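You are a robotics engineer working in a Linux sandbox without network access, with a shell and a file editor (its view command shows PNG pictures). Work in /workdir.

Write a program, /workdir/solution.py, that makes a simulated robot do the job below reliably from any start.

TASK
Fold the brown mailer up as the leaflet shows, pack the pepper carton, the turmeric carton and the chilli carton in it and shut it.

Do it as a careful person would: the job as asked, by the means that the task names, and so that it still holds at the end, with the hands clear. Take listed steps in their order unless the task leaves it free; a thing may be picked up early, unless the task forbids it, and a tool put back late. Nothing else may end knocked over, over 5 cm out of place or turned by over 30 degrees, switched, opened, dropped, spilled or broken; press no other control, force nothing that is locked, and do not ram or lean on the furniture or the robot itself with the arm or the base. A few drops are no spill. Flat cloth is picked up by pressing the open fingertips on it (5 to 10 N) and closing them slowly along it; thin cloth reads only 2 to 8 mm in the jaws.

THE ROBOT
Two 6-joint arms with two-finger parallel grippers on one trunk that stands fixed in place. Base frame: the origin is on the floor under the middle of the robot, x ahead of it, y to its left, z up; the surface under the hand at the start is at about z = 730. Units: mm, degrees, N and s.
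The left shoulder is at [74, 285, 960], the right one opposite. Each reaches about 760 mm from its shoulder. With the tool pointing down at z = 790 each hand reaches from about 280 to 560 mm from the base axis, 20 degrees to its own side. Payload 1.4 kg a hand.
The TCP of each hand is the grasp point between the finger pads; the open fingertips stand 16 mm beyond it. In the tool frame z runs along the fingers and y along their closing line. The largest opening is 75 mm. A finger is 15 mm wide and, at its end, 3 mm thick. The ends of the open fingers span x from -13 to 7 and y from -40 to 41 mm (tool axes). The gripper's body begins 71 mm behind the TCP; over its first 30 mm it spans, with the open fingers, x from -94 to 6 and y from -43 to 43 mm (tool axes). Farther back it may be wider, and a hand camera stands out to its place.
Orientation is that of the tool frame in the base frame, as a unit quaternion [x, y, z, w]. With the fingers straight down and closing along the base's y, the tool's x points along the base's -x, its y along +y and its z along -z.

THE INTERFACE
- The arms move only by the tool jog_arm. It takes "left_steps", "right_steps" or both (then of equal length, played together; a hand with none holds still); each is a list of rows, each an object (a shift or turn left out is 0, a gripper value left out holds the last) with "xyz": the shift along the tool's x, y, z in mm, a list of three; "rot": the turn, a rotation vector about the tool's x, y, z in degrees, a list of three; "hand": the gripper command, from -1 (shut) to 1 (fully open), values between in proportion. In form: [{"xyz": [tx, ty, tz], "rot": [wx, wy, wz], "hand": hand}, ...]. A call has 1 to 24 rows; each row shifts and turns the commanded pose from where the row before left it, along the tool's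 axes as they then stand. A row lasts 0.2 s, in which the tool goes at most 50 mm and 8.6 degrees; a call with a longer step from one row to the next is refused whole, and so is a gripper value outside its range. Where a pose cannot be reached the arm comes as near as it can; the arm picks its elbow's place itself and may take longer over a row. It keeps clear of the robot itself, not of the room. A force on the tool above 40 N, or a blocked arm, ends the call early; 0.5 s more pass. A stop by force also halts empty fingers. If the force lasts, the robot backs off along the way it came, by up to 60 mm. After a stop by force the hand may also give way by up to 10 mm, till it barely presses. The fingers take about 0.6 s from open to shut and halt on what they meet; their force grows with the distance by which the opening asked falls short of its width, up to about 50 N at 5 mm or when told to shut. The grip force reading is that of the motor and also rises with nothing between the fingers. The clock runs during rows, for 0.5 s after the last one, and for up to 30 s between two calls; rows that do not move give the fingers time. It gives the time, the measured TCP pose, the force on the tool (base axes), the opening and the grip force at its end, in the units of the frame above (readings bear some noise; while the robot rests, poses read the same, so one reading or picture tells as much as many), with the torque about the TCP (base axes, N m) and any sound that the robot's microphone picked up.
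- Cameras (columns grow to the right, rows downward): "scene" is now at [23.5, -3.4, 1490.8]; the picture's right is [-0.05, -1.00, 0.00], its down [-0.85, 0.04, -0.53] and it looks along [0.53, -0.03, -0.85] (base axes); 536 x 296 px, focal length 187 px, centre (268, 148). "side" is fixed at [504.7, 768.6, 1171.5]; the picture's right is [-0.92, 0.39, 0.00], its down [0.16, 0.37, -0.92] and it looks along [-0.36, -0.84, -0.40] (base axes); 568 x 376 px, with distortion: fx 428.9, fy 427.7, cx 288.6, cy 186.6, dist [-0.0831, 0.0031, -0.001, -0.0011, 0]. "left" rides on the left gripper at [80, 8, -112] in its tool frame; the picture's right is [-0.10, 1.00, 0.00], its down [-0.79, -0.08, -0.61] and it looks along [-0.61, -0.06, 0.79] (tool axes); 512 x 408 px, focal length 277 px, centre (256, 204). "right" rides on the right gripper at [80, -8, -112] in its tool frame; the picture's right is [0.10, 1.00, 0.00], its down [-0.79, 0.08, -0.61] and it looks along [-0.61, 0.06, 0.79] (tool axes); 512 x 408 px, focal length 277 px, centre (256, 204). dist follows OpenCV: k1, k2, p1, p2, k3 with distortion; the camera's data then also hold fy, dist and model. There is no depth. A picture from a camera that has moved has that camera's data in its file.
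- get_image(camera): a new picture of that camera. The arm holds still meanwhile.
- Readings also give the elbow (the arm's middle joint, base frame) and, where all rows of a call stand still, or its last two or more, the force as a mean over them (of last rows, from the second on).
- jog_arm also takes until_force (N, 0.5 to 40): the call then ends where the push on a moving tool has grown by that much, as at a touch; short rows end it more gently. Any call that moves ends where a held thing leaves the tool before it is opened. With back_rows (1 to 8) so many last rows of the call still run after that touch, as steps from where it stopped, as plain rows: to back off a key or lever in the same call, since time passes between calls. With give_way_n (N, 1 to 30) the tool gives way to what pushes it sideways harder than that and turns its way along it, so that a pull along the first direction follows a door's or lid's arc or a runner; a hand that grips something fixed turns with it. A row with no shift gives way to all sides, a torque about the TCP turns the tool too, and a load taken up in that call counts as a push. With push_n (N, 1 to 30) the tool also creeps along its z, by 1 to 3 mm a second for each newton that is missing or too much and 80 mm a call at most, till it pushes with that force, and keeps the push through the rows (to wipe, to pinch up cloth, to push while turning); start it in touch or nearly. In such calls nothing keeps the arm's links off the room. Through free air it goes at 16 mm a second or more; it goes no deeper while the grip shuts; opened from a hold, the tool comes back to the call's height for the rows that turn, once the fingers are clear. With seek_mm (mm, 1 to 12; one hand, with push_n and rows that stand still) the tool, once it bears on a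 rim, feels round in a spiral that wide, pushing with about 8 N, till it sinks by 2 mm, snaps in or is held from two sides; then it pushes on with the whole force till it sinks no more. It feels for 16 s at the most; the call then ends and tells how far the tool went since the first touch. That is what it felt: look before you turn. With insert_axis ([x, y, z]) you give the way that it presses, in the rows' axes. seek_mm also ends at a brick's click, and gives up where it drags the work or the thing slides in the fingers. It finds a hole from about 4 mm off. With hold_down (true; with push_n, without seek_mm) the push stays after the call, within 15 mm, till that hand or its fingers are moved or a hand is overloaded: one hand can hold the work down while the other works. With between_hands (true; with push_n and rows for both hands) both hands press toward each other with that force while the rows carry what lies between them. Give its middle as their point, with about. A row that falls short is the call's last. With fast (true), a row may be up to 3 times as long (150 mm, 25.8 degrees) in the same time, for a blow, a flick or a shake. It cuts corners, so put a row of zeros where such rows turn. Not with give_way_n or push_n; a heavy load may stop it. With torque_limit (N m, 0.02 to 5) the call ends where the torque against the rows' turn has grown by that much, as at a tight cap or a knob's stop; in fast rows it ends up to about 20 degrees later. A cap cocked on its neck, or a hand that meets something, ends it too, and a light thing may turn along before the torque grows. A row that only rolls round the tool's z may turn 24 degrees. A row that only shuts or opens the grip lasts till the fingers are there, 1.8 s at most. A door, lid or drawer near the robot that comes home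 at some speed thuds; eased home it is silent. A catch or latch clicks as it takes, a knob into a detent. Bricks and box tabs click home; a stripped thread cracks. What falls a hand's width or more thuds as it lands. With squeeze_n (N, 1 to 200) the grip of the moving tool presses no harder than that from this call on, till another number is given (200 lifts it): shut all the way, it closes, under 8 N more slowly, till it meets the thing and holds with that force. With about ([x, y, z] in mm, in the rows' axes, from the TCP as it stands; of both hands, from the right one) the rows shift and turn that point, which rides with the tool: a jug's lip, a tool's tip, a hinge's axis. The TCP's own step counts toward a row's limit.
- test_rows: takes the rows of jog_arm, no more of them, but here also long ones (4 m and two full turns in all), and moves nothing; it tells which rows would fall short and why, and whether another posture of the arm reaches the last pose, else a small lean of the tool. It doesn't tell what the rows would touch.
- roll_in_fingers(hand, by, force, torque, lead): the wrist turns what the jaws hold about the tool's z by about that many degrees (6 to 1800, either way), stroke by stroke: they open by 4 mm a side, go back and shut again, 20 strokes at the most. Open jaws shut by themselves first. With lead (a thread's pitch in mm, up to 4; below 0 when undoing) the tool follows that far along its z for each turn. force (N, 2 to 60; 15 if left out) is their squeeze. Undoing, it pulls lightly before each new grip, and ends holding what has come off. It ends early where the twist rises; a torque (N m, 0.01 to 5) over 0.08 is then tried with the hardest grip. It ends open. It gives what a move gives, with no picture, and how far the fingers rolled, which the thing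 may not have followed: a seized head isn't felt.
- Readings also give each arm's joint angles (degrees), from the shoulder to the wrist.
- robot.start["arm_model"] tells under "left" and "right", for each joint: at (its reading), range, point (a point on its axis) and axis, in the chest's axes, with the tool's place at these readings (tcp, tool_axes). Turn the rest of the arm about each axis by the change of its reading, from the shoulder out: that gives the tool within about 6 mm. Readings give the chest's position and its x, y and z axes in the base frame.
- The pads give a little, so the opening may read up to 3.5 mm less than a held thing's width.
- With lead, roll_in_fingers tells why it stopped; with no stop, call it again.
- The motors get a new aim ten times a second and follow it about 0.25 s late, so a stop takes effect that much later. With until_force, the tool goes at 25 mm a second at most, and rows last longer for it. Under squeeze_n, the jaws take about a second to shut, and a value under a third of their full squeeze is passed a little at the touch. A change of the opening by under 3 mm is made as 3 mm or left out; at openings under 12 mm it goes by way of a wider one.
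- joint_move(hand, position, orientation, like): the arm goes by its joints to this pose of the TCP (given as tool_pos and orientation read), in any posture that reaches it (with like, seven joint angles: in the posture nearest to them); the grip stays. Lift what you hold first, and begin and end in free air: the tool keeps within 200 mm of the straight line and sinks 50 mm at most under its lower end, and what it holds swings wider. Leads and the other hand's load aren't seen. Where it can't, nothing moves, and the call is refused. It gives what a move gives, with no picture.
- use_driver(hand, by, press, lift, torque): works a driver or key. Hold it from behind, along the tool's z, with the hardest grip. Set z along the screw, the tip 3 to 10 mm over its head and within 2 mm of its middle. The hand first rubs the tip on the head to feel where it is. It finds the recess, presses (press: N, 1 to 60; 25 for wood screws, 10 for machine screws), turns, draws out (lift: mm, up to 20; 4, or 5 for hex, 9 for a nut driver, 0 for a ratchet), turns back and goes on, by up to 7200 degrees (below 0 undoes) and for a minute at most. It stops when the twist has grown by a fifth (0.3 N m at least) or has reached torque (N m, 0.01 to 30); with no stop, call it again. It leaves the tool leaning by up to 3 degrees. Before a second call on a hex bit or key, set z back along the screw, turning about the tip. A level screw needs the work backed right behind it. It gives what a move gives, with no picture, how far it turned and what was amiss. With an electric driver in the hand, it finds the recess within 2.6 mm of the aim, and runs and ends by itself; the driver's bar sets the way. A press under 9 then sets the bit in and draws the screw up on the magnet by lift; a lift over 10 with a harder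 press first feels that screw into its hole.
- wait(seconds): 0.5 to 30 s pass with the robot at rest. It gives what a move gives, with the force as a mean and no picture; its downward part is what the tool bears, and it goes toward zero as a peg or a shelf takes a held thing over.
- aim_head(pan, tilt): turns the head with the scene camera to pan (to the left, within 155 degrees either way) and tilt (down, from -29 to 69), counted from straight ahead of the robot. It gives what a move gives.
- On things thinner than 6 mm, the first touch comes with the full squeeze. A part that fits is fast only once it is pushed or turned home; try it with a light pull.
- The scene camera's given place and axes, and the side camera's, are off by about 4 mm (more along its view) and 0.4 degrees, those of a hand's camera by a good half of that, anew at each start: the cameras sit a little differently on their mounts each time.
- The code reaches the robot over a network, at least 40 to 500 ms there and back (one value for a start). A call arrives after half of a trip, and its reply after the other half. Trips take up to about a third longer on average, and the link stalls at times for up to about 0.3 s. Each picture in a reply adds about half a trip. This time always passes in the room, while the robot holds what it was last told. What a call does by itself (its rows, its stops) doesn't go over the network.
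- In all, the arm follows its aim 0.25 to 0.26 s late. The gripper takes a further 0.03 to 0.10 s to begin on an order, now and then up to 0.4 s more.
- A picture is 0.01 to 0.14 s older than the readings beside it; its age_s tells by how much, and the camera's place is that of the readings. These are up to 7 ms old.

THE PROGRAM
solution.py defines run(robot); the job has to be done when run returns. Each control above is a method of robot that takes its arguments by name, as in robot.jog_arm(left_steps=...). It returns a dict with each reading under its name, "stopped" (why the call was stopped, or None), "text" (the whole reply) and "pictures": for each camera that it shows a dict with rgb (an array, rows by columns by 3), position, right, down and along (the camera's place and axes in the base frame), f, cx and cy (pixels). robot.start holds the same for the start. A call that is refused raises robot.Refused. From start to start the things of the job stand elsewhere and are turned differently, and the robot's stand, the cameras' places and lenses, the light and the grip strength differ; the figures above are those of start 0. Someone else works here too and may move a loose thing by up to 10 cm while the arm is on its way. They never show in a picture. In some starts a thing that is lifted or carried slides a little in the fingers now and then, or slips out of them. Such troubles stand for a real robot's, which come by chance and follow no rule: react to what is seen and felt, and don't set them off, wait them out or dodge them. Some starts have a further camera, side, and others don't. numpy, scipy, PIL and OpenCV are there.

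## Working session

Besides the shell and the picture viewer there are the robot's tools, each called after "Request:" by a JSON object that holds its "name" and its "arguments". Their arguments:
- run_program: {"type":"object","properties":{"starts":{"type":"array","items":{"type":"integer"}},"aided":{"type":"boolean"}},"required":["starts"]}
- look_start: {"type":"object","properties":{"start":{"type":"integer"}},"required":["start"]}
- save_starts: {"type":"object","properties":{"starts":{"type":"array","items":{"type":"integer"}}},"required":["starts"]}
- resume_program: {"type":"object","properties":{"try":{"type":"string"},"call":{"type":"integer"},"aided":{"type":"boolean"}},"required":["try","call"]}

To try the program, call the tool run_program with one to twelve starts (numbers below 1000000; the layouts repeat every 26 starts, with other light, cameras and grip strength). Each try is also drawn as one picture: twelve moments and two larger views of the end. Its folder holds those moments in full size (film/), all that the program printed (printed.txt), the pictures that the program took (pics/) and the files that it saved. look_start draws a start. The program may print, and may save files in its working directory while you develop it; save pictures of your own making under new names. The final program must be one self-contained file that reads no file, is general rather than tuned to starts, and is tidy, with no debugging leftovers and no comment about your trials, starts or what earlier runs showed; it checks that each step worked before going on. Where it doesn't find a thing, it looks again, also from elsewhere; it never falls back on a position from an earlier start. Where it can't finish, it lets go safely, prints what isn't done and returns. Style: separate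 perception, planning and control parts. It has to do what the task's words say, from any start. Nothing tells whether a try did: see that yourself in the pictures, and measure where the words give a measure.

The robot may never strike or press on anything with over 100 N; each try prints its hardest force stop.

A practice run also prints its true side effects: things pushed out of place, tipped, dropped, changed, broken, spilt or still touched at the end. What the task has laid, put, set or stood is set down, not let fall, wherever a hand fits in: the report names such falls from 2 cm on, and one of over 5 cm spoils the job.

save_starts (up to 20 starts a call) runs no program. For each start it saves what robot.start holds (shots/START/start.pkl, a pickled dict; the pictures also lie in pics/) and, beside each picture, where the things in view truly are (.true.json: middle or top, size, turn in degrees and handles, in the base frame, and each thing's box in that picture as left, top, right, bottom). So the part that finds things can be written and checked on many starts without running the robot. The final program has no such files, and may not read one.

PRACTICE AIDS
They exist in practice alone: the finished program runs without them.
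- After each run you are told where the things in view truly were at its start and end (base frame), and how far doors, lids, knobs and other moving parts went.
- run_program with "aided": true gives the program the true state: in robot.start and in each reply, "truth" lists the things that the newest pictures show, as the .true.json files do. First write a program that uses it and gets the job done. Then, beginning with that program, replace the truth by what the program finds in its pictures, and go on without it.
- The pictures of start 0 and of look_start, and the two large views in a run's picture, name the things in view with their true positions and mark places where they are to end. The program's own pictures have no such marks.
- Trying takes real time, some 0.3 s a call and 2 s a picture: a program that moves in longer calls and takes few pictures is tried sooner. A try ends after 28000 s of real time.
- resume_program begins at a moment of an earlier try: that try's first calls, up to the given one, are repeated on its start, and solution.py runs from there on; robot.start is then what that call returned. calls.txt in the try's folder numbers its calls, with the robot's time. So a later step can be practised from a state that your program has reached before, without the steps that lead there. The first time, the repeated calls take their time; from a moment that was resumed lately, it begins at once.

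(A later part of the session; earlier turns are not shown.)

```bash
cd /workdir && cat src/world.py src/blank.py src/route.py src/cartons.py src/main.py
```

```text
def panel_points(step=9.0):
    """Points spread over each panel and along its rim."""
    out = {}
    for name, (_, _, _, outline) in PANELS.items():
        rim = [a + (b - a) * t for a, b in zip(outline, np.roll(outline, -1, 0))
               for t in np.arange(0, 1, step / max(step, np.linalg.norm(b - a)))]
        lo, hi = outline.min(0), outline.max(0)
        contour = outline[:, :2].astype(np.float32)
        grid = [(u, v, 0.0) for u in np.arange(lo[0], hi[0], 1.6 * step) for v in np.arange(lo[1], hi[1], 1.6 * step)
                if cv2.pointPolygonTest(contour, (float(u), float(v)), True) > 4]
        out[name] = np.array(rim + grid)
    return out


PANEL_POINTS = panel_points()
SUFFIX = {RIGHT: 'R', LEFT: 'L'}
LOWEST = 'the lowest corner of the fingertips'
BOARD, BOARD_Z, BOARD_THICKNESS = np.array([900.0, 360.0]), 740.0, 10.0
CARTON = np.array([40.0, 62.0, 17.0])
CARTON_TOP = np.array([(u, v, 0.5) for u in (-0.5, 0, 0.5) for v in (-0.5, -0.17, 0.17, 0.5)]) * CARTON
CARTON_RIM = np.array([(u, v, 0) for u, v in product(np.linspace(-0.5, 0.5, 21), repeat=2) if max(abs(u), abs(v)) == 0.5]) * CARTON
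CARTON_CORNERS = np.array([(u, v, z) for u in (-0.5, 0.5) for v in (-0.5, 0.5) for z in (-0.5, 0.5)]) * CARTON


class World:
    """What is known of the things on the board. The board's y points away from the robot."""
    LEAFLET_GAP, LEAFLET_LEAN = 28.0, np.radians(30)

    def __init__(self):
        self.board = self.mailer = None
        self.angles = {name: 0.0 for name in PANELS if name != 'base'}
        self.cartons, self.packed = {}, {}

    def note_carton(self, name, place=None):
        """A carton lies on the board, or in the mailer, with which it then rides; without a place it is lost from sight."""
        self.cartons.pop(name, None)
        self.packed.pop(name, None)
        if place is not None:
            local = inv(self.mailer) @ place
            if (np.abs(local[:2, 3]) < [72, 36]).all():
                self.packed[name] = local
            else:
                self.cartons[name] = place

    def board_margin(self, points):
        """How far inside the board's edge these points are."""
        return (BOARD / 2 - np.abs((points[..., :2] - self.board[:2, 3]) @ self.board[:2, :2])).min(-1)

    def headroom(self, points):
        """How far points are above the board and in front of the leaflet."""
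        height = points[:, 2] - BOARD_Z
        return height if self.board is None else np.minimum(height, self.before_leaflet(points) * np.cos(self.LEAFLET_LEAN))

    def before_leaflet(self, points):
        """How far points could go before they meet the leaflet, which leans back behind the board's far edge."""
        _, y, z = apply(inv(self.board), points).T
        return BOARD[1] / 2 + self.LEAFLET_GAP - y + z * np.tan(self.LEAFLET_LEAN)

    def card(self, frame=None):
        """Points all over the mailer, where it is or at another pose."""
        frame, folds = self.mailer if frame is None else frame, panel_frames(self.angles)
        return np.concatenate([apply(frame @ folds[name], points) for name, points in PANEL_POINTS.items()])

    def obstacles(self, but=None, frame=None):
        """Points on all that stands above the board; one carton may be left out, and the mailer put elsewhere."""
        points = [np.zeros((0, 3)) if self.mailer is None else self.card(frame)]
        points = np.concatenate(points + [apply(T, CARTON_TOP) for name, T in self.cartons.items() if name != but])
        return points[points[:, 2] > BOARD_Z + 4]

    def lid_slope(self):
        return self.angles['back'] + self.angles['lid']

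    def locked(self, side):
        """Whether a side wall stands by itself: one that is not latched springs half open."""
        return self.angles['outer' + SUFFIX[side]] > 80

    def free_to_roll(self, side):
        """Whether a side wall would pass the lid's wing, and its top come down on the back ear and not shut it out."""
        wing = 'wing' + SUFFIX[side]
        return self.angles['back'] > 79 and apply(panel_frames(self.angles)[wing], PANEL_POINTS[wing])[:, 1].min() > 41

    def loose_flaps(self):
        """The creases that a passing hand can turn."""
        ears = [ear + S for side, S in SUFFIX.items() for ear in ('fear', 'bear') if not self.locked(side)]
        return ['lid', 'tuck', 'wingR', 'wingL'] + ears + ['front', 'back'] * (len(ears) == 4)


class Hand:
    """Aims of one hand, written for the right one: the left one's are mirrored in u. The frame may be a mirror image too."""

    def __init__(self, frame, side, lean=(0, 0), camera=-45.0, tip=TIP, opening=0.0):
        self.frame, self.side = frame, side
        self.usual = dict(lean=lean, camera=camera, tip=tip, opening=opening)

    def __call__(self, u, v, z, force=(0, 0, 0), **changes):
        style = {**self.usual, **changes}
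        (lean_u, lean_v), s = style['lean'], self.side
        camera = style['camera'] if s == RIGHT else 180 - style['camera']
        R = from_rotvec([-lean_v, s * lean_u, 0]) @ rot(Z, camera) @ np.diag([1.0, -1.0, -1.0])
        if style['tip'] is LOWEST:
            tip = TIP + np.clip(-8 * R[2], -1, 1) * [7, 3 + style['opening'] / 2, 0]
        else:
            tip = np.array(style['tip'], float) * [1, s, 1]
        F = self.frame[:3, :3]
        flip = [1, np.sign(np.linalg.det(F)), 1]
        return Aim(apply(self.frame, [s * u, v, z]), F @ R * flip, tip * flip, F @ (np.array(force, float) * [s, 1, 1]), float(style['opening']))


def mirrored(points):
    return [(-u, v) for u, v in points]


def symmetric(half):
    return half + mirrored(half[::-1])


def make_panels():
    """The blank, flat: name -> (parent, hinge point, hinge axis, outline). u points right, v to the lid."""
    notch = [(10.5, -98), (9.1, -92.8), (5.2, -88.9), (0.01, -87.5)]
    tuck = [(75, 188), (75, 216), (72.3, 226), (65, 233.3), (55, 236)]
    panels = {
        'base': (None, (0, 0), X, symmetric([(85.5, -46), (85.5, 46)])),
        'front': ('base', (0, -46), -X, symmetric([(83, -46), (83, -98)] + notch)),
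        'back': ('base', (0, 46), X, symmetric([(83, 46), (83, 98)])),
        'lid': ('back', (0, 98), X, symmetric([(77, 98), (77, 188)])),
        'tuck': ('lid', (0, 188), X, symmetric(tuck))}
    ear = [(83, 48.5), (121, 48.5), (125, 52), (125, 80), (96, 96), (83, 96.5)]
    wing = [(77, 101), (85, 102.5), (95, 107), (105, 116), (114, 127), (121, 138), (121, 168), (77, 183)]
    inner = [(143, -43), (192.5, -40.5), (192.5, -9), (194.5, -8), (194.5, 8), (192.5, 9), (192.5, 40.5), (143, 43)]
    for side, s in (('R', 1), ('L', -1)):
        for name, parent, u, outline in (
                ('fear', 'front', 83, [(u, -v) for u, v in ear]), ('bear', 'back', 83, ear), ('wing', 'lid', 77, wing),
                ('outer', 'base', 85.5, [(85.5, -47), (138, -47), (138, 47), (85.5, 47)]),
                ('top', 'outer' + side, 138, [(138, -43.5), (143, -43.5), (143, 43.5), (138, 43.5)]),
                ('inner', 'top' + side, 143, inner)):
            panels[name + side] = (parent, (s * u, 0), -s * Y, outline if s > 0 else mirrored(outline))
    return {n: (p, np.array([*h, 0.0]), a, np.array([[*q, 0.0] for q in o])) for n, (p, h, a, o) in panels.items()}


PANELS = make_panels()


def panel_frames(angles):
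    """Where each panel's flat outline goes in the mailer's frame at these fold angles."""
    frames = {}
    for name, (parent, hinge, axis, _) in PANELS.items():
        frames[name] = np.eye(4) if parent is None else frames[parent] @ turn_about(hinge, axis, angles.get(name, 0.0))
    return frames


def make_labels():
    image = np.full((1000, 1000), -1, np.int16)
    for k, (_, _, _, outline) in enumerate(PANELS.values()):
        cv2.fillPoly(image, [np.int32((outline[:, :2] + 250) * 32)], k, shift=4)
    return image


LABELS = make_labels()


def panel_at(points):
    """The number of the panel at these points of the flat blank, or -1."""
    cells = np.clip(np.rint((points[..., :2] + 250) * 2), 0, 999).astype(int)
    return LABELS[cells[..., 1], cells[..., 0]]


class Router:
    """Finds ways through free air, past the things on the board and the other arm."""
    ROOM = 14.0

    def __init__(self, arms, world):
        self.arms, self.world = arms, world

    def clearance(self, solids, things, other):
        """How far an arm is from the board and the things on it, and from the rest of the robot."""
        points, radii = solids.beads()
        room = min((self.world.headroom(points) - radii).min(), solids.distances(things).min(initial=99))
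        return np.array([room, min((part.distances(points) - radii).min() for part in (TRUNK, other)) - 6])

    def steps(self, arm, stations):
        """Joint angles and openings along straight lines in joint space, a row apart."""
        path = []
        for (q0, w0), (q1, w1) in zip(stations, stations[1:]):
            poses = [arm.kin.fk(q0 + (q1 - q0) * t) for t in np.linspace(0, 1, 5)]
            D = [inv(a) @ b for a, b in zip(poses, poses[1:])]
            rows = max(max(np.linalg.norm(d[:3, 3]) / 36, np.linalg.norm(rotvec(d[:3, :3])) / 8.0) for d in D) * 4
            rows = max(1, int(np.ceil(max(rows, np.abs(q1 - q0).max() / 12, abs(w1 - w0) / 25))))
            path += [(q0 + (q1 - q0) * t, w0 + (w1 - w0) * t) for t in np.arange(1, rows + 1) / rows]
        return path

    def candidates(self, arm, goal):
        start = arm.aim.moved(np.zeros(3))
        for height in (0, 45, 80, 125, 175, 235):
            for aside in (0, 70, 150):
                vias = []
                for aim in (start, goal):
                    lift = max(0.0, BOARD_Z + height - aim.point[2])
                    over = aim.moved(lift * Z + np.clip(260 - aim.point[0], 0, lift) * X)
                    vias.append([over, over.moved(-arm.side * aside * Y)][:2 if aside else 1])
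                stations = [(arm.solve(a), a.opening) for a in [start] + vias[0] + vias[1][::-1] + [goal]]
                stations = stations[:1] + [s for s in stations[1:-1] if arm.kin.margin(s[0]) > 1] + stations[-1:]
                stations = [s for k, s in enumerate(stations) if k == 0 or np.abs(s[0] - stations[k - 1][0]).max() > 0.01 or s[1] != stations[k - 1][1]]
                yield self.steps(arm, stations) or stations

    def way(self, side, goal, other_aim):
        """The shortest free path of one arm to an aim, and how far its clearance falls short."""
        arm, mate = self.arms[side], self.arms[-side]
        if arm.margin(goal) < 0:
            raise NoWay(f'the {arm.name} hand does not reach {goal.point.round()}')
        things, other = self.world.obstacles(), mate.solids(mate.solve(other_aim), other_aim.opening)
        gap = lambda q, w: self.clearance(arm.solids(q, w), things, other)
        first = (arm.solve(arm.aim.moved(np.zeros(3))), arm.aim.opening)
        last = (arm.solve(goal), goal.opening)
        ends = [(first[0], gap(*first)), (last[0], np.maximum(gap(*last), [-99, 8]))]
        needed = lambda q: np.minimum(self.ROOM, np.minimum(*[g - 1 + 0.5 * np.abs(q - end).max() for end, g in ends]))
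        best = None
        for path in sorted(self.candidates(arm, goal), key=len):
            short = 0.0
            for (q0, w0), (q1, w1) in zip([first] + path, path):
                short = max([short] + [max(needed(q) - gap(q, max(w0, w1))) for q in ((q0 + q1) / 2, q1)])
                if best and short >= best[1]:
                    break
            if best is None or short < best[1]:
                best = (path, short)
            if short <= 0:
                break
        return best

    def together(self, paths):
        """Whether both arms keep apart when they run their paths at once."""
        at = lambda s, k: self.arms[s].solids(*paths[s][min(k, len(paths[s]) - 1)])
        gaps = []
        for k in range(max(map(len, paths.values()))):
            points, radii = at(LEFT, k).beads()
            gaps.append((at(RIGHT, k).distances(points) - radii).min())
        return min(gaps) > min(30.0, gaps[0] - 1, gaps[-1] - 1)

    def plan(self, goals):
        """A list of moves, each with the paths of one arm or both."""
        if len(goals) == 1:
            (side, goal), = goals.items()
            options = [{side: self.way(side, goal, self.arms[-side].aim)}]
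        else:
            options = []
            for s in goals:
                options.append({s: self.way(s, goals[s], self.arms[-s].aim), -s: self.way(-s, goals[-s], goals[s])})
                if max(short for _, short in options[-1].values()) <= 0:
                    break
        worst = lambda option: max(short for _, short in option.values())
        option = min(options, key=worst)
        if worst(option) > self.ROOM - 4:
            raise NoWay(f'no free way ({worst(option):.0f} mm short)')
        paths = {s: path for s, (path, _) in option.items()}
        return [paths] if len(paths) == 2 and self.together(paths) else [{s: p} for s, p in paths.items()]


class CartonFinder:
    """Finds the cartons on the board by their colour against the wood, and fits a box's outline to each."""
    COLOURS = {'pepper': (-0.35, -0.06), 'turmeric': (-0.02, 0.57), 'chilli': (0.65, 0.01)}
    MIDDLE = BOARD_Z + CARTON[2] / 2

    def __init__(self, picture, world):
        self.picture, self.world = picture, world
        self.pixels = np.dstack(np.indices(picture.free.shape)[::-1]).astype(float)
        ground = picture.on_plane(self.pixels, BOARD_Z)
        way = np.linalg.norm(ground - picture.camera[:3, 3], axis=2)
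        margin = world.board_margin(ground)
        self.on_wood, self.over_wood = ((picture.free > 0.5) & (margin > least) for least in (3 + 0.008 * way, -35))
        self.pixel_area = (way / picture.f) ** 2
        chroma = -np.diff(picture.logs, axis=2)
        self.chroma = chroma - (np.median(chroma[self.on_wood], axis=0) if self.on_wood.any() else 0)

    def blob(self, name):
        """The outline of the largest patch of a carton's colour or None, and the pixels that tell.

        Those just beyond the board's edge don't, where the table has that colour too."""
        colour = np.array(self.COLOURS[name])
        along, across = (self.chroma @ axis / (colour @ colour) for axis in (colour, [-colour[1], colour[0]]))
        rim = self.over_wood & ~self.on_wood
        known = self.on_wood if (along[rim] > 0.3).sum() > 0.25 * rim.sum() else self.over_wood
        mask = np.uint8(known & (along > 0.55) & (np.abs(across) < 0.45 * along))
        size = 1 + 2 * int(5 / np.sqrt(np.median(self.pixel_area[mask > 0]))) if mask.any() else 1
        count, labels = cv2.connectedComponents(cv2.dilate(mask, np.ones((size, size))))
        areas = np.bincount(labels.ravel(), (mask * self.pixel_area).ravel(), count)
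        return cv2.convexHull(np.int32(self.pixels[(labels == areas.argmax()) & (mask > 0)])) if areas.max() > 350 else None, known

    def outlines(self, x):
        """Those of a whole carton at (x, y, yaw) and of its top."""
        corners, _ = self.picture.project(apply(level(*x, self.MIDDLE), CARTON_CORNERS))
        return [cv2.convexHull(np.float32(some))[:, 0] for some in (corners, corners[1::2])]

    @staticmethod
    def cover(hull, pixels):
        """How much of each pixel an outline covers."""
        normals = (np.roll(hull, -1, 0) - hull) @ [[0, 1], [-1, 0]]
        normals /= np.linalg.norm(normals, axis=1, keepdims=True)
        return np.clip((pixels @ normals.T - (hull * normals).sum(1)).min(1) + 0.5, 0, 1)

    def find(self, name):
        """By how many millimetres a carton's pose may be off, and that pose; or None. Its sides may lose their colour in the shade."""
        picture, (hull, known) = self.picture, self.blob(name)
        if hull is None:
            return None
        patch = cv2.fillConvexPoly(np.zeros(known.shape, np.uint8), hull, 1) > 0
        centre = picture.on_plane(self.pixels[patch].mean(0), self.MIDDLE)
        points = picture.on_plane(self.pixels, self.MIDDLE + 6)
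        near = np.linalg.norm(points - centre, axis=2) < 75
        stride = max(1, int(np.sqrt(near.sum() / 5000)))
        near &= (self.pixels % stride == 0).all(2)
        frames = [self.world.mailer @ F for F in panel_frames(self.world.angles).values()]
        unseen = ~known[near] | covered(points[near], picture.camera[:3, 3], frames)
        pixels = self.pixels[near]
        weights = np.where(patch[near], 0.9, np.where(unseen, -0.03, -0.06)), np.where(patch[near], 0.15, np.where(unseen, -0.03, -1.0))
        score = lambda x: 100 * sum(self.cover(hull, pixels) @ w for hull, w in zip(self.outlines(x), weights)) / patch[near].sum()
        x, fit = max((climb(score, [*centre[:2], yaw], [6, 6, 12], 5) for yaw in (0, 60, 120)), key=lambda found: found[1])
        whole, top = self.outlines(x)
        of_whole, of_top = (patch.sum() / cv2.contourArea(hull) for hull in (whole, top))
        in_view = stride ** 2 * self.cover(whole, pixels) @ (patch[near] | ~unseen) / cv2.contourArea(whole)
        flaws = [40 * (0.92 - of_top), 40 * (of_whole - 1.08), 25 * (0.93 - in_view), 0.2 * (88 - fit), 15 - self.world.board_margin(x)]
        doubt = np.sqrt(self.pixel_area[patch].mean()) + np.maximum(flaws, 0).sum()
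        return (doubt, level(*x, self.MIDDLE)) if fit > 60 and of_whole > 0.2 else None


class Eyes:
    """Takes pictures and keeps the world up to date with them."""

    def __init__(self, robot, arms, world):
        self.robot, self.arms, self.world = robot, arms, world
        self.tracker = Tracker(arms, world)

    def picture(self, side=None):
        """A picture from a hand's camera or the head's, without the robot and what it carries."""
        arm = self.arms.get(side)
        name = arm.name if arm else 'scene'
        picture = Picture(self.robot.get_image(camera=name)['pictures'][name], arm)
        picture.hide(TRUNK)
        for other in self.arms.values():
            picture.hide(other.solids(other.joints(), other.width))
        return picture

    def find_blank(self, scene):
        """Looks all over the head's picture for the board and the flat blank."""
        view = TopView(scene, BOARD_Z)
        if self.world.board is None:
            self.world.board, _ = view.find_board()
        self.world.mailer = view.find_blank(self.world)[0] @ pose(p=Z)
        self.tracker.loosen(6, 2)
        return self.tracker.update([scene])

    def find_mailer(self, scene):
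        """Looks in the head's picture for the mailer as it was last folded."""
        self.world.mailer = level(*next(self.tracker.hunt([scene])), BOARD_Z + 1)
        return True

    def find_cartons(self, pictures, names=CartonFinder.COLOURS, doubt=np.inf):
        """Notes the cartons that these pictures show, and tells by how much each may be off."""
        finders, doubts = [CartonFinder(picture, self.world) for picture in pictures], {}
        for name in names:
            if found := [sight for finder in finders if (sight := finder.find(name)) and sight[0] < doubt]:
                doubts[name], place = min(found, key=lambda sight: sight[0])
                self.world.note_carton(name, place)
        return doubts


def run(robot):
    job = Job(robot)
    try:
        job.work()
    except (Failure, Trouble, robot.Refused) as failure:
        print(f'Not done: {failure}, and the steps after it.')
        job.give_up()
```

```bash
cd /workdir && cat src/arms.py src/solid.py
```

```text
RIGHT, LEFT = 1, -1
TIP = np.array([0.0, 0.0, 16.0])


class Trouble(Exception):
    """A step that cannot be carried on as planned."""


class NoWay(Trouble):
    """A place to which a hand finds no way."""


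class Failure(Exception):
    """A step that did not work for all its tries."""


@dataclass
class Aim:
    """Where a point of the hand shall be, how the hand is turned and opened, and how hard it pushes there."""
    point: np.ndarray
    R: np.ndarray
    tip: np.ndarray = field(default_factory=TIP.copy)
    force: np.ndarray = field(default_factory=lambda: np.zeros(3))
    opening: float = 0.0

    def pose(self):
        return pose(self.R, self.point - self.R @ self.tip)

    def moved(self, shift):
        return replace(self, point=self.point + shift, force=np.zeros(3))

    def backed(self, way):
        return self.moved(-way * self.R[:, 2])

    def opened(self, opening):
        return replace(self, opening=float(opening))

    def towards(self, goal, t):
        mix = lambda a, b: a + (b - a) * t
        return Aim(mix(self.point, goal.point), self.R @ from_rotvec(t * rotvec(self.R.T @ goal.R)),
                   mix(self.tip, goal.tip), mix(self.force, goal.force), mix(self.opening, goal.opening))


class Arm:
    """One arm: its geometry as calibrated, and what it was last told."""
    STIFFNESS = np.array([280.0, 280.0, 280.0, 22.0, 20.0, 15.0])
    USUAL = np.array([10.0, 40.0, 95.0, 35.0, 75.0, 0.0])

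    def __init__(self, side, start):
        self.side = side
        self.name = 'right' if side == RIGHT else 'left'
        self.kin = Kinematics(start['arm_model'][self.name], np.array(start['chest position']))
        self.carry()
        along, right = unit([-0.61, 0.061 * side, 0.792]), unit([0.1 * side, 1, 0])
        self.eye_design = pose(np.column_stack([right, np.cross(along, right), along]), [80, -8 * side, -111.5])
        self.set_errors(np.zeros(24))
        self.read(start)
        self.sent_opening = self.width
        self.forget()

    def carry(self, *load):
        """From now on these solids, given in the tool's frame, ride with the hand."""
        self.shape = ArmShape(self.kin, self.side, load)

    def set_errors(self, errors):
        """Six numbers each: the foot's pose, the joints' offsets, how these change with the angle, and the camera's seat."""
        self.errors = errors
        foot, self.zeros, self.slopes, seat = errors.reshape(4, 6)
        self.mount = nudge(self.kin.base, foot)
        self.eye = self.eye_design @ nudge(np.zeros(3), seat)

    def recalibrate(self, errors):
        """Takes a new calibration; the hand stays where it is, so its aim changes."""
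        q = self.solve(replace(self.aim, force=np.zeros(3)))
        self.set_errors(errors)
        T = self.pose_at(q)
        self.aim = replace(self.aim, point=apply(T, self.aim.tip), R=T[:3, :3])

    def swing(self, q):
        return np.sin(np.radians(q - self.USUAL))

    def offsets(self, q):
        return self.zeros + self.slopes * self.swing(q)

    def read(self, reply):
        n = self.name
        self.reading = pose(Rot.from_quat(reply[n + '_orientation']).as_matrix(), reply[n + '_tool_pos'])
        self.width, self.squeeze = reply[n + '_gripper_width'], reply[n + '_grasp_force']
        self.force = np.array(reply.get(n + '_mean force', reply[n + '_contact_force']))

    def forget(self):
        """Take the measured pose for the commanded one."""
        self.command = self.reading.copy()
        self.rest_at(self.joints(), self.sent_opening)

    def rest_at(self, q, opening):
        T = self.pose_at(q)
        self.aim = Aim(apply(T, TIP), T[:3, :3], opening=opening)

    def joints(self):
        return self.kin.ik(self.reading)

    def pose_at(self, q):
        return self.mount @ self.kin.fk(q + self.offsets(q))

    def where(self, tip=None):
        """Where a point of the hand is by the readings."""
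        return apply(self.pose_at(self.joints()), self.aim.tip if tip is None else tip)

    def bears_down(self):
        return self.force[2] > 8

    def solve(self, aim):
        """The joint command for an aim, its push included."""
        q = self.kin.ik(inv(self.mount) @ aim.pose())
        if aim.force.any():
            q = q + np.degrees(self.kin.torques(q, apply(inv(self.mount), aim.point), aim.force) / self.STIFFNESS)
        return q - self.offsets(q - self.offsets(q))

    def margin(self, aim):
        return self.kin.margin(self.solve(aim))

    def nearest(self, aim):
        """The aim, with the hand leaned about its point as little as the joints need."""
        if self.margin(aim) > 1.5:
            return aim
        leaned = lambda turn: replace(aim, R=from_rotvec(turn) @ aim.R)
        turn, _ = climb(lambda turn: min(self.margin(leaned(turn)), 2) - 0.2 * np.linalg.norm(turn), np.zeros(3), [4, 4, 4])
        return leaned(turn) if np.linalg.norm(turn) < 11 else aim

    def solids(self, q, opening):
        return self.shape.solids(q + self.offsets(q), opening, self.mount)


class Driver:
    """Turns aims and joint paths into the robot's rows."""
    ROWS, ROW_MM, ROW_DEG = 24, 48.0, 8.3

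    def __init__(self, robot):
        self.robot = robot
        self.arms = {side: Arm(side, robot.start) for side in (RIGHT, LEFT)}
        self.heard = ''

    def note(self, reply):
        for arm in self.arms.values():
            arm.read(reply)
        self.reply = reply
        self.heard += str(reply.get('heard') or '')

    def sounds(self):
        """What was heard since this was last asked."""
        heard, self.heard = self.heard, ''
        return heard

    def move(self, ways, speed=60.0, rest=0):
        """Each hand goes through its aims on straight lines; the hands pass aims of the same number together."""
        ways = {s: [self.arms[s].nearest(aim) for aim in (w if isinstance(w, list) else [w])] for s, w in ways.items()}
        count = max(map(len, ways.values()))
        ways = {s: [self.arms[s].aim] + w + w[-1:] * (count - len(w)) for s, w in ways.items()}
        paths = {s: [] for s in ways}
        for k in range(count):
            rows = max(self.rows_between(w[k], w[k + 1], speed) for w in ways.values())
            for s, w in ways.items():
                for t in np.arange(1, rows + 1) / rows:
                    aim = w[k].towards(w[k + 1], t)
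                    q = self.arms[s].solve(aim)
                    if self.arms[s].kin.margin(q) < 0:
                        raise NoWay(f'the {self.arms[s].name} hand does not reach {aim.point.round()}')
                    paths[s].append((q, aim.opening))
        self.play(paths, rest)
        for s, w in ways.items():
            self.arms[s].aim = w[-1]

    @staticmethod
    def rows_between(a, b, speed):
        way = np.linalg.norm(b.point - a.point) + np.linalg.norm(b.force - a.force) + abs(b.opening - a.opening) / 3
        return max(1, int(np.ceil(max(way / (0.2 * speed), np.linalg.norm(rotvec(a.R.T @ b.R)) / 6.0) - 1e-6)))

    def play(self, paths, rest=0):
        """Runs lists of (joint angles, opening), one entry a row or more where the step is too long."""
        count = max(map(len, paths.values())) + rest
        paths = {s: p + p[-1:] * (count - len(p)) for s, p in paths.items()}
        rows = {s: [] for s in paths}
        for k in range(count):
            poses = {s: self.arms[s].kin.fk(p[k][0]) for s, p in paths.items()}
            steps = {s: inv(self.arms[s].command) @ T for s, T in poses.items()}
            parts = 1 + int(max(self.haste(D, paths[s][max(k - 1, 0)][0], paths[s][k][0]) for s, D in steps.items()))
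            for s, D in steps.items():
                rows[s] += self.split(self.arms[s], D, parts, paths[s][k][1], paths[s][-1][1])
                self.arms[s].command = poses[s]
        total = len(next(iter(rows.values())))
        size = int(np.ceil(total / np.ceil(total / self.ROWS)))
        for k in range(0, total, size):
            self.note(self.robot.jog_arm(**{self.arms[s].name + '_steps': r[k:k + size] for s, r in rows.items()}))
            hitch = self.reply['stopped'] or next((key for key in self.reply if 'out of reach' in key), None)
            if hitch:
                for s in rows:
                    self.arms[s].sent_opening = self.arms[s].width
                    self.arms[s].forget()
                raise (Trouble if self.reply['stopped'] else NoWay)(hitch)

    def haste(self, step, before, after):
        """How many rows a step is worth; an elbow that is almost straight has to go slowly."""
        elbow = max(min(before[2], after[2]), 20)
        shift, turn = np.linalg.norm(step[:3, 3]) / self.ROW_MM, np.linalg.norm(rotvec(step[:3, :3])) / self.ROW_DEG
        return max(shift * max(50 / elbow, 1) ** 2, turn, 5 * abs(after[2] - before[2]) / elbow)

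    @staticmethod
    def split(arm, D, parts, opening, last_opening):
        turn = rotvec(D[:3, :3]) / parts
        rows = [{'xyz': (from_rotvec(turn * k).T @ D[:3, 3] / parts).round(4).tolist(), 'rot': turn.round(5).tolist()}
                for k in range(parts)]
        change = abs(opening - arm.sent_opening)
        if change >= 3 or (change > 0.5 and opening == last_opening):
            rows[0]['hand'] = float(np.clip(opening / 37.5 - 1, -1, 1))
            arm.sent_opening = opening
        return rows

    def wait(self, seconds):
        self.note(self.robot.wait(seconds=seconds))


def block(x, y, z, radius=0.0):
    """A box with rounded edges: (frame, half sizes of its core, radius)."""
    lo, hi = np.sort(np.array([x, y, z], float), axis=1).T
    return pose(np.eye(3), (lo + hi) / 2), (hi - lo) / 2 - radius, radius


def capsule(a, b, radius):
    a, b = np.asarray(a, float), np.asarray(b, float)
    z = unit(b - a)
    x = unit(np.cross(z, [0.3, 0.5, 0.8]))
    return pose(np.column_stack([x, np.cross(z, x), z]), (a + b) / 2), np.array([0, 0, np.linalg.norm(b - a) / 2]), radius


class Solids:
    """A set of rounded boxes."""

    def __init__(self, frames, halves, radii):
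        self.frames, self.halves, self.radii = np.array(frames), np.array(halves), np.array(radii)
        grids = []
        for half, radius in zip(self.halves, self.radii):
            ticks = [np.linspace(-h, h, 1 + int(np.ceil(2 * h / max(25.0, radius)))) for h in half]
            grids.append(np.stack(np.meshgrid(*ticks), -1).reshape(-1, 3))
        self.owner = np.repeat(np.arange(len(grids)), [len(g) for g in grids])
        self.grid = np.concatenate(grids)

    def placed(self, frames):
        other = copy(self)
        other.frames = frames
        return other

    def distances(self, points):
        """The distance of each point from each solid, below zero inside it."""
        local = (points[None] - self.frames[:, None, :3, 3]) @ self.frames[:, :3, :3]
        out = np.abs(local) - self.halves[:, None]
        return np.linalg.norm(np.maximum(out, 0), axis=2) + np.minimum(out.max(2), 0) - self.radii[:, None]

    def beads(self):
        """Points on the cores, with the radius around each."""
        frames = self.frames[self.owner]
        return np.einsum('nij,nj->ni', frames[:, :3, :3], self.grid) + frames[:, :3, 3], self.radii[self.owner]


class ArmShape:
    """The room that an arm takes up, with what it carries."""
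    FINGER = [(16, 2, -9, 4), (2, -12, -16, 6), (-12, -24, -28, 11), (-24, -36, -44, 16), (-36, -51, -70, 23), (-51, -66, -80, 23)]

    def __init__(self, kin, side, load=()):
        self.kin = kin
        camera = np.array([80, -8 * side, -112])
        hand = [block((-94, 6), (-43, 43), (-101, -66), 4), capsule((-44, 0, -115), (-44, 0, -175), 30),
                block(*np.column_stack([camera - 13, camera + 13]), 5), capsule((-20, 0, -125), camera, 5)]
        p, a = kin.points, kin.axes
        wrist = apply(kin.home, kin.wrist)
        out = unit(p[4] - wrist)
        fingers = [block((back, 7), (0, s * thick), (z0, z1)) for z0, z1, back, thick in self.FINGER for s in (-1, 1)]
        parts = [(5, kin.home @ T, half, radius) for T, half, radius in [*fingers, *hand, *load]] + [
            (3, *capsule(wrist + 45 * out, wrist + 70 * out, 30)), (3, *capsule(p[3], wrist + 55 * out, 22)),
            (2, *capsule(p[3] - 15 * a[3], p[3] + 15 * a[3], 32)), (2, *capsule(p[2], p[3], 33))]
        self.links = [part[0] for part in parts]
        self.shut = Solids(*list(zip(*parts))[1:])
        self.spread = np.zeros_like(self.shut.frames)
        self.spread[:len(fingers), :3, 3] = np.outer([-0.5, 0.5] * len(self.FINGER), kin.home[:3, 1])

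    def solids(self, q, opening, mount):
        links = mount @ np.array(self.kin.frames(q))
        return self.shut.placed(links[self.links] @ (self.shut.frames + opening * self.spread))


TRUNK = Solids(*zip(block((-200, 162), (-430, 430), (783, 860)), *(capsule((60, y, 860), (60, y, 985), 66) for y in (-300, 300))))
```

```bash
cd /workdir && cat tools/mock.py && cat src/x_dev.py && cat /tmp/e1.py /tmp/e2.py && cat tools/ed.py tools/py
```

```text
# kinematic mock: plays solution.py (dev build) with perfect perception, reports clearances after each move
import sys,os,copy,pickle,json,glob,time,traceback
sys.path.insert(0,'/workdir/tools')
import numpy as np, geo
from dev import tile
G={'__name__':'sol'}; exec(compile(open('/workdir/solution.py').read(),'solution.py','exec'),G); globals().update({k:v for k,v in G.items() if not k.startswith('__')})
NAMES=[f'f{i}' for i in range(6) for s in 'ab']+['body','motor','cam','rod','j5','l4','j4','fore','x']
BOARDS={1:(449,53),2:(520,-18),4:(520,-18),11:(484,-14),15:(414,18),19:(449,-18)}
LEVEL=int(os.environ.get('ALL',0))
class Mock:
    class Refused(Exception): pass
    def __init__(s,n=1):
        s.start=pickle.load(open(f'/workdir/shots/{n}/start.pkl','rb')); s.num=n
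        T={}
        for f in glob.glob(f'/workdir/shots/{n}/pics/*.true.json'):
            for t in json.load(open(f))['things']: T[t['name']]=t
        s.things=T
        s.T={h:pose(Rot.from_quat(s.start[h+'_orientation']).as_matrix(),s.start[h+'_tool_pos']) for h in ('left','right')}
        s.w={h:75 for h in s.T}; s.t=0; s.n=0; s.worst={}; s.ims=[]; s.tags=[]
    def attach(s,job):
        s.job=job; w=job.world; tr=job.eyes.tracker; P=lambda t,z: level(*t['centre'][:2],t['yaw'],z)
        def blank(scene):
            b=s.things.get('sample parcel work board'); w.board=P(b,740) if b else level(*BOARDS[s.num],-45,740)
            if w.mailer is None:
                w.mailer=P(s.things['brown mailer'],741)
                for c in ('pepper','turmeric','chilli'): w.cartons[c]=P(s.things[c+' carton'],748.5)
            return True
        def update(pictures,far=False,or_else=None):
            s.t+=1
            for p in pictures:
                if p.arm: tr.fits[p.arm.side]+=1
            return True
        def picture(side=None):
            s.t+=.5; return type('P',(),{'arm':job.arms.get(side)})
        job.eyes.find_blank=job.eyes.find_mailer=blank; tr.update=update; job.eyes.picture=picture
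        def fc(p,names=('pepper','turmeric','chilli'),doubt=0):
            if doubt:
                for k,n in enumerate(names):
                    if n not in w.cartons: w.packed[n]=pose(p=[job.stager.SLOTS[k][1],6,9])
            return {n:1 for n in names if n in w.cartons or n in w.packed}
        job.eyes.find_cartons=fc
        play,stroke=job.driver.play,job.stroke
        def play2(*a):
            play(*a)
            st=[f.name for f in traceback.extract_stack() if f.name not in ('play2','move','ensure','<lambda>','stroke','stroke2','action2')]
            s.tag='/'.join(st[-2:]); s.pending and s.mark(s.tag)
        def stroke2(side,keys,speed=60.,rest=0):
            s.pending=False
            for k,key in enumerate(keys):
                stroke(side,[key],speed); s.t-=.9*(k>0); s.mark(f'{s.tag}.{k}')
            s.pending=True
        s.pending=True; job.driver.play=play2; job.stroke=stroke2; job.say=lambda t,m=True: print('   ',t)
        G['print']=lambda *a,**k: None if str(a[0]).startswith('==') and not LEVEL else print(*a,**k)
        job.driver.sounds=lambda:'click'
    def low(s,k,v,info):
        if k not in s.worst or v<s.worst[k][0]: s.worst[k]=(v,info)
    def check(s):
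        S={}
        for a in s.job.arms.values():
            q=a.kin.ik(s.T[a.name]); S[a.name]=so=a.solids(q,s.w[a.name]); p,r=so.beads()
            room=np.minimum(q-a.kin.limits[:,0],a.kin.limits[:,1]-q); room[2]-=20
            s.low(a.name[0]+'m',room.min(),f'j{room.argmin()+1}')
            s.low(a.name[0]+'plat',(TRUNK.distances(p)-r).min(),'')
            s.low(a.name[0]+'floor',(s.job.world.headroom(p)-r)[so.owner>=10].min(),'')
        p,r=S['left'].beads(); d=S['right'].distances(p)-r; s.low('arms',d.min(),NAMES[d.min(1).argmin()]); s.S=S
    def mark(s,tag):
        s.check(); w=s.job.world; fr=panel_frames(w.angles); out=''
        for h,so in s.S.items():
            hits=[]
            for n,p in [] if w.mailer is None else [(n,apply(w.mailer@fr[n],p)) for n,p in PANEL_POINTS.items()]+[(n,apply(T,CARTON_TOP)) for n,T in w.cartons.items()]:
                P=p[p[:,2]>745]
                if len(P):
                    d=so.distances(P).min(1)
                    if d.min()<5: hits.append(f'{n}:{NAMES[d.argmin()]}:{d.min():.0f}')
            if hits: out+=f' {h[0]}[{" ".join(hits)}]'
        lim={'m':4,'plat':9,'floor':-1,'arms':18}
        bad=' '.join(f'{k}={v[0]:.0f}{v[1]}' for k,v in s.worst.items() if v[0]<lim[k if k=='arms' else k[1:]])
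        rep=bad==getattr(s,'bad',''); s.bad=bad
        if (bad and not rep) or (out and LEVEL) or LEVEL>1: print(f'{s.t:4.0f}s {tag:14s}',out if LEVEL else '','  !!'+bad if bad else '')
        s.worst={}
        if any(a in tag for a in sys.argv[1:]):
            hands={a.name:(a.pose_at(a.kin.ik(s.T[a.name])),s.w[a.name]) for a in s.job.arms.values()}
            for eye in json.loads(os.environ.get('EYES','[[60,-520,330],[520,160,300]]')):
                s.ims.append(geo.scene(w.mailer,w.angles,hands,eye,tag,620,size=(480,400)))
    def reply(s):
        s.n+=1
        r=dict(time=s.t,stopped=None,text='')
        for h in s.T:
            r[h+'_tool_pos']=s.T[h][:3,3].tolist(); r[h+'_orientation']=Rot.from_matrix(s.T[h][:3,:3]).as_quat().tolist()
            r[h+'_contact_force']=[0,0,4.]; r[h+'_grasp_force']=3*(s.w[h]<27); r[h+'_gripper_width']=38.2 if abs(s.w[h]-30)<.1 and any(f.name in ('take_carton','pack') for f in traceback.extract_stack()) else max(s.w[h],1.2)
        return r
    def jog_arm(s,left_steps=None,right_steps=None,**k):
        S={h:v for h,v in (('left',left_steps),('right',right_steps)) if v}
        for i in range(len(next(iter(S.values())))):
            for h,v in S.items():
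                assert np.linalg.norm(v[i]['xyz'])<=50 and np.linalg.norm(v[i]['rot'])<=8.6
                s.T[h]=s.T[h]@pose(from_rotvec(v[i].get('rot',[0,0,0])),v[i].get('xyz',[0,0,0]))
                if 'hand' in v[i]: s.w[h]=(v[i]['hand']+1)*37.5
            s.t+=.2; s.check()
        s.t+=.9
        return s.reply()
    def wait(s,seconds): s.t+=seconds; return s.reply()
    def aim_head(s,**k): return s.reply()
os.chdir('/tmp')
for n in os.environ.get('START','1').split(','):
    m=Mock(int(n)); t0=time.time(); print('######## start',n)
    G['run'](m); print('cpu',round(time.time()-t0))
    if m.ims: tile(m.ims,4,'m')


import pickle, zlib, time, traceback, sys
np.set_printoptions(suppress=True, precision=1, linewidth=160)
TRUE_NAMES = {'front wall': 'front', 'back wall': 'back', 'lid': 'lid', 'tuck flap': 'tuck'}
for _s in ('left', 'right'):
    for _a, _b in (('front ear', 'fear'), ('back ear', 'bear'), ('lid wing', 'wing'), ('outer wall', 'outer'), ('wall top', 'top'), ('inner wall', 'inner')):
        TRUE_NAMES[f'{_s} {_a}'] = _b + _s[0].upper()


class Stop(Exception):
    pass


class Spy:
    """Wraps the robot: logs calls and keeps the newest truth."""
    def __init__(self, robot):
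        self.robot, self.start, self.Refused = robot, robot.start, robot.Refused
        self.things, self.log, self.last, self.before, self.fresh = {}, [], robot.start, 0, set()
        self.see(robot.start)

    def see(self, r):
        for t in r.get('truth') or []:
            self.things[t['name']] = t

    def __getattr__(self, name):
        def call(**k):
            r = getattr(self.robot, name)(**k)
            self.see(r)
            if 'time' in r: self.last = r
            keep = {a: b for a, b in r.items() if a not in ('text', 'pictures')}
            if name == 'get_image':
                self.fresh |= {t['name'] for t in r.get('truth') or []}
                shot = r['pictures'][k['camera']]
                if shot: keep['shot'] = {a: b for a, b in shot.items() if a != 'rgb'}
            self.log.append(dict(call=name, args=k, reply=keep))
            return r
        return call

    def calls(self):
        return self.before + len(self.log)

    def angles(self):
        return {TRUE_NAMES[n[13:]]: t['now'] for n, t in self.things.items() if 'now' in t and n[13:] in TRUE_NAMES}

    def pose(self, name, z):
        t = self.things[name]
        return level(t['centre'][0], t['centre'][1], t['yaw'], z)


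def state_of(job):
    tr = job.eyes.tracker
    return dict(arms={s: (a.command, a.aim.__dict__, a.sent_opening, a.errors, a.reading, a.width) for s, a in job.arms.items()},
                world=pickle.loads(pickle.dumps(job.world.__dict__)), cov=tr.cov.copy(), fits=dict(tr.fits),
                own={k: v for k, v in job.__dict__.items() if isinstance(v, (int, float, str, bool, set, type(None))) and not k.startswith('x_')})


def restore(job, state):
    job.world.__dict__.update(state['world'])
    job.__dict__.update(state['own'])
    job.eyes.tracker.cov, job.eyes.tracker.fits = state['cov'], state['fits']
    for s, (command, aim, opening, errors, reading, width) in state['arms'].items():
        a = job.arms[s]
        a.set_errors(errors)
        a.command, a.aim, a.sent_opening, a.reading, a.width = command, Aim(**aim), opening, reading, width


class DevJob(Job):
    def __init__(self, robot):
        self.spy = Spy(robot)
        self.x_mock = type(robot).__name__ == 'Mock'
        super().__init__(self.spy)
        self.shown, self.looks, self.trace, self.x_depth = {}, [], open('trace.txt', 'w'), 0
        if self.x_mock:
            return robot.attach(self)
        eyes, tracker = self.eyes, self.eyes.tracker
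        picture, update, find, play = eyes.picture, tracker.update, eyes.find_cartons, self.driver.play

        def picture2(side=None, *a):
            p = picture(side, *a)
            p.call, p.readings = len(self.spy.log) - 1, {s: (a.reading, a.width) for s, a in self.arms.items()}
            return p

        def update2(pictures, far=False, or_else=None):
            state, unsure = state_of(self), [n for n, d in tracker.doubts(tracker.cov).items() if d > 3]
            t0 = time.process_time()
            ok = update(pictures, far, or_else)
            fresh = {TRUE_NAMES.get(n[13:]) for n in self.spy.fresh}
            self.looks.append(dict(state=state, pictures=[(p.call, p.arm and p.arm.side, p.readings) for p in pictures], things=dict(self.spy.things), fresh=fresh, ok=ok))
            s = f'look{len(self.looks) - 1} {"".join(p.arm.name[0] if p.arm else "s" for p in pictures)} {tracker.share:.2f}{" FAR" * far}{"" if ok else " REJECTED"} {time.process_time() - t0:.1f}s'
            if ok and 'brown mailer' in self.spy.things:
                D, A, doubts = inv(self.spy.pose('brown mailer', 741)) @ self.world.mailer, self.spy.angles(), tracker.doubts(tracker.cov)
                s += f' dM{np.r_[D[:2, 3], heading(D)]}'
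                s += ''.join(f' {n}{"" if n in fresh else "?"}={A[n]:.0f}:{self.world.angles[n] - A[n]:+.0f}' + (f'~{doubts[n]:.0f}' if doubts[n] > 3 else '')
                             for n in A if n in unsure or (n in fresh and abs(self.world.angles[n] - A[n]) > 4))
                self.spy.fresh = set()
            self.say(s, False)
            return ok

        def find2(pictures, *a, **k):
            found = find(pictures, *a, **k)
            try:
                tell(found)
            except Exception as e:
                self.say(f'DEVERR {e!r}', False)
            return found

        def tell(found):
            s = 'cartons'
            for n, d in found.items():
                s += f' {n} ~{d:.0f}'
                if n + ' carton' in self.spy.things:
                    T = self.spy.pose(n + ' carton', 748)
                    C = self.world.cartons[n] if n in self.world.cartons else self.world.mailer @ self.world.packed[n]
                    D, B = inv(T) @ C, inv(self.spy.pose('brown mailer', 741)) @ T
                    s += f' at{T[:2, 3]} d{np.r_[(C - T)[:2, 3], wrap(2 * heading(D)) / 2]}'
                    if np.abs(B[:2, 3]).max() < 80: s += f' BOX{np.r_[B[:2, 3], wrap(2 * heading(B)) / 2, self.spy.things[n + " carton"]["centre"][2]]}'
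            self.say(s, False)

        def play2(*a):
            try:
                play(*a)
            finally:
                st = [f for f in traceback.extract_stack() if f.name not in ('play2', 'move', 'ensure', '<lambda>', 'stroke')]
                self.say('/'.join(f.name for f in st[-2:]))

        eyes.picture, tracker.update, eyes.find_cartons, self.driver.play = picture2, update2, find2, play2

    def say(self, tag, moved=True):
        s = f"#{self.spy.calls()} {self.spy.last['time']:.0f}s {tag}"
        if moved and 'brown mailer' in self.spy.things:
            ang = {n: a for n, a in self.spy.angles().items() if abs(a - self.shown.get(n, 0)) > 1.6}
            self.shown.update(ang)
            t, M = self.spy.things['brown mailer'], self.world.mailer
            s += f" M{t['centre'][0]:.0f},{t['centre'][1]:.0f},{t['yaw']:.0f}" + (f" tilt{t['tilt']}" if t['tilt'] else '') + ''.join(f' {n}={a:.0f}' for n, a in ang.items())
            for side, arm in self.arms.items():
                if M is not None and (arm.name + '_steps') in self.spy.log[-1]['args'] and 'reach' not in tag:
                    f = np.array([side, 1, 1])
                    s += f" |{arm.name[0]} {(apply(inv(M), arm.where()) * f).round(0)} e{(M[:3, :3].T @ (arm.where() - arm.aim.point) * f).round(0) if 0 else ''} F{(M[:3, :3].T @ arm.force * f).round(0)} w{arm.width:.0f}".replace('. ', ' ').replace('.]', ']').replace(' e ', ' ')
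            if self.spy.last.get('heard'): s += f" HEARD {self.spy.last['heard']}"
        print(s, file=self.trace, flush=True)

    def ensure(self, what, done, action, tries=3):
        def action2():
            n = self.spy.calls()
            if self.x_mock:
                print('==', what)
            else:
                self.say(f'== {what}', False)
                if self.x_depth == 1:
                    print(f"#{n} {self.spy.last['time']:.0f}s {what}")
                    pickle.dump(dict(state_of(self), things=self.spy.things, calls=n, model=self.spy.start['arm_model'], key=self.spy.last['left_tool_pos']), open(f'cp_{n:03d}.pkl', 'wb'))
            if STOP and STOP in what:
                raise Stop()
            try:
                action()
            except Trouble as t:
                self.say(f'TROUBLE {t}', False)
                raise
        self.x_depth += 1
        try:
            super().ensure(what, done, action2, tries)
        finally:
            self.x_depth -= 1

    def save(self):
        pickle.dump({'log': self.spy.log, 'start': {k: v for k, v in self.spy.start.items() if k != 'pictures'}, 'looks': self.looks, 'before': self.spy.before}, open('log.pkl', 'wb'))


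def run(robot):
    states = pickle.loads(zlib.decompress(bytes.fromhex(RESUME))) if RESUME else []
    state = min(states, key=lambda s: np.abs(np.subtract(s['key'], robot.start['left_tool_pos'])).sum()) if states else None
    if state:
        robot.start.setdefault('arm_model', state['model'])
        robot.start['truth'] = list(state['things'].values())
    job = DevJob(robot)
    if state:
        restore(job, state)
        job.spy.before = state['calls']
    try:
        (EXPERIMENT or Job.work)(job)
        print('ALL DONE', job.spy.last['time'])
    except Stop:
        print('stopped', job.spy.last['time'])
    except Exception:
        print("CRASH", " < ".join(f"{f.name}:{f.lineno}" for f in traceback.extract_tb(sys.exc_info()[2])[::-1][:6]), repr(sys.exc_info()[1]))
    if not job.x_mock:
        job.save()
def EXPERIMENT(job):
    try:
        job.work()
    finally:
        if not job.x_mock:
            job.robot.get_image(camera='scene')
            print({k: round(v) for k, v in job.spy.angles().items()})
def EXPERIMENT(job):
    job.get_ready()
    st=job.stager; w=job.world
    print(st.cramped(), st.edge_place()[:3,3], heading(st.edge_place()), st.work_place()[:3,3])
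    goal=st.edge_place(); g=st.taken_ground(goal)
    for n,T in w.cartons.items(): print(n,T[:2,3],g.query(apply(T,CARTON_TOP)[:,:2])[0].min())
    name=st.in_the_way(goal)[0]; side=st.nearer_hand(name); spot=st.free_spot(side,name,g); print(name,side,spot)
    first,last,end=st.carton_pull(side,name,spot); print(first.point,first.R,last.point,end)
    for a in (first,st.hovering(first)): print(job.arms[side].solve(a), st.room(side,a,w.obstacles()))
    print(job.arms[side].solve(job.arms[side].aim))
    for s,a in ((side,st.hovering(first)),(-side,st.at_rest(-side))):
        print(s,job.router.way(s,a,job.arms[-s].aim)[1], st.room(s,a,w.obstacles()))
def sub(f,a,b,n=1):
    f='/workdir/src/'+f+'.py'; s=open(f).read(); assert s.count(a)>=1,(f,a); open(f,'w').write(s.replace(a,b) if n==0 else s.replace(a,b,n))
def cut(f,a,b,new=''):
    f='/workdir/src/'+f+'.py'; s=open(f).read(); i=s.index(a); j=s.index(b,i+1) if b else len(s); open(f,'w').write(s[:i]+new+s[j:])
#!/bin/bash
PYTHONPATH=$PYTHONPATH:/workdir/tools exec python3 "$@"
```

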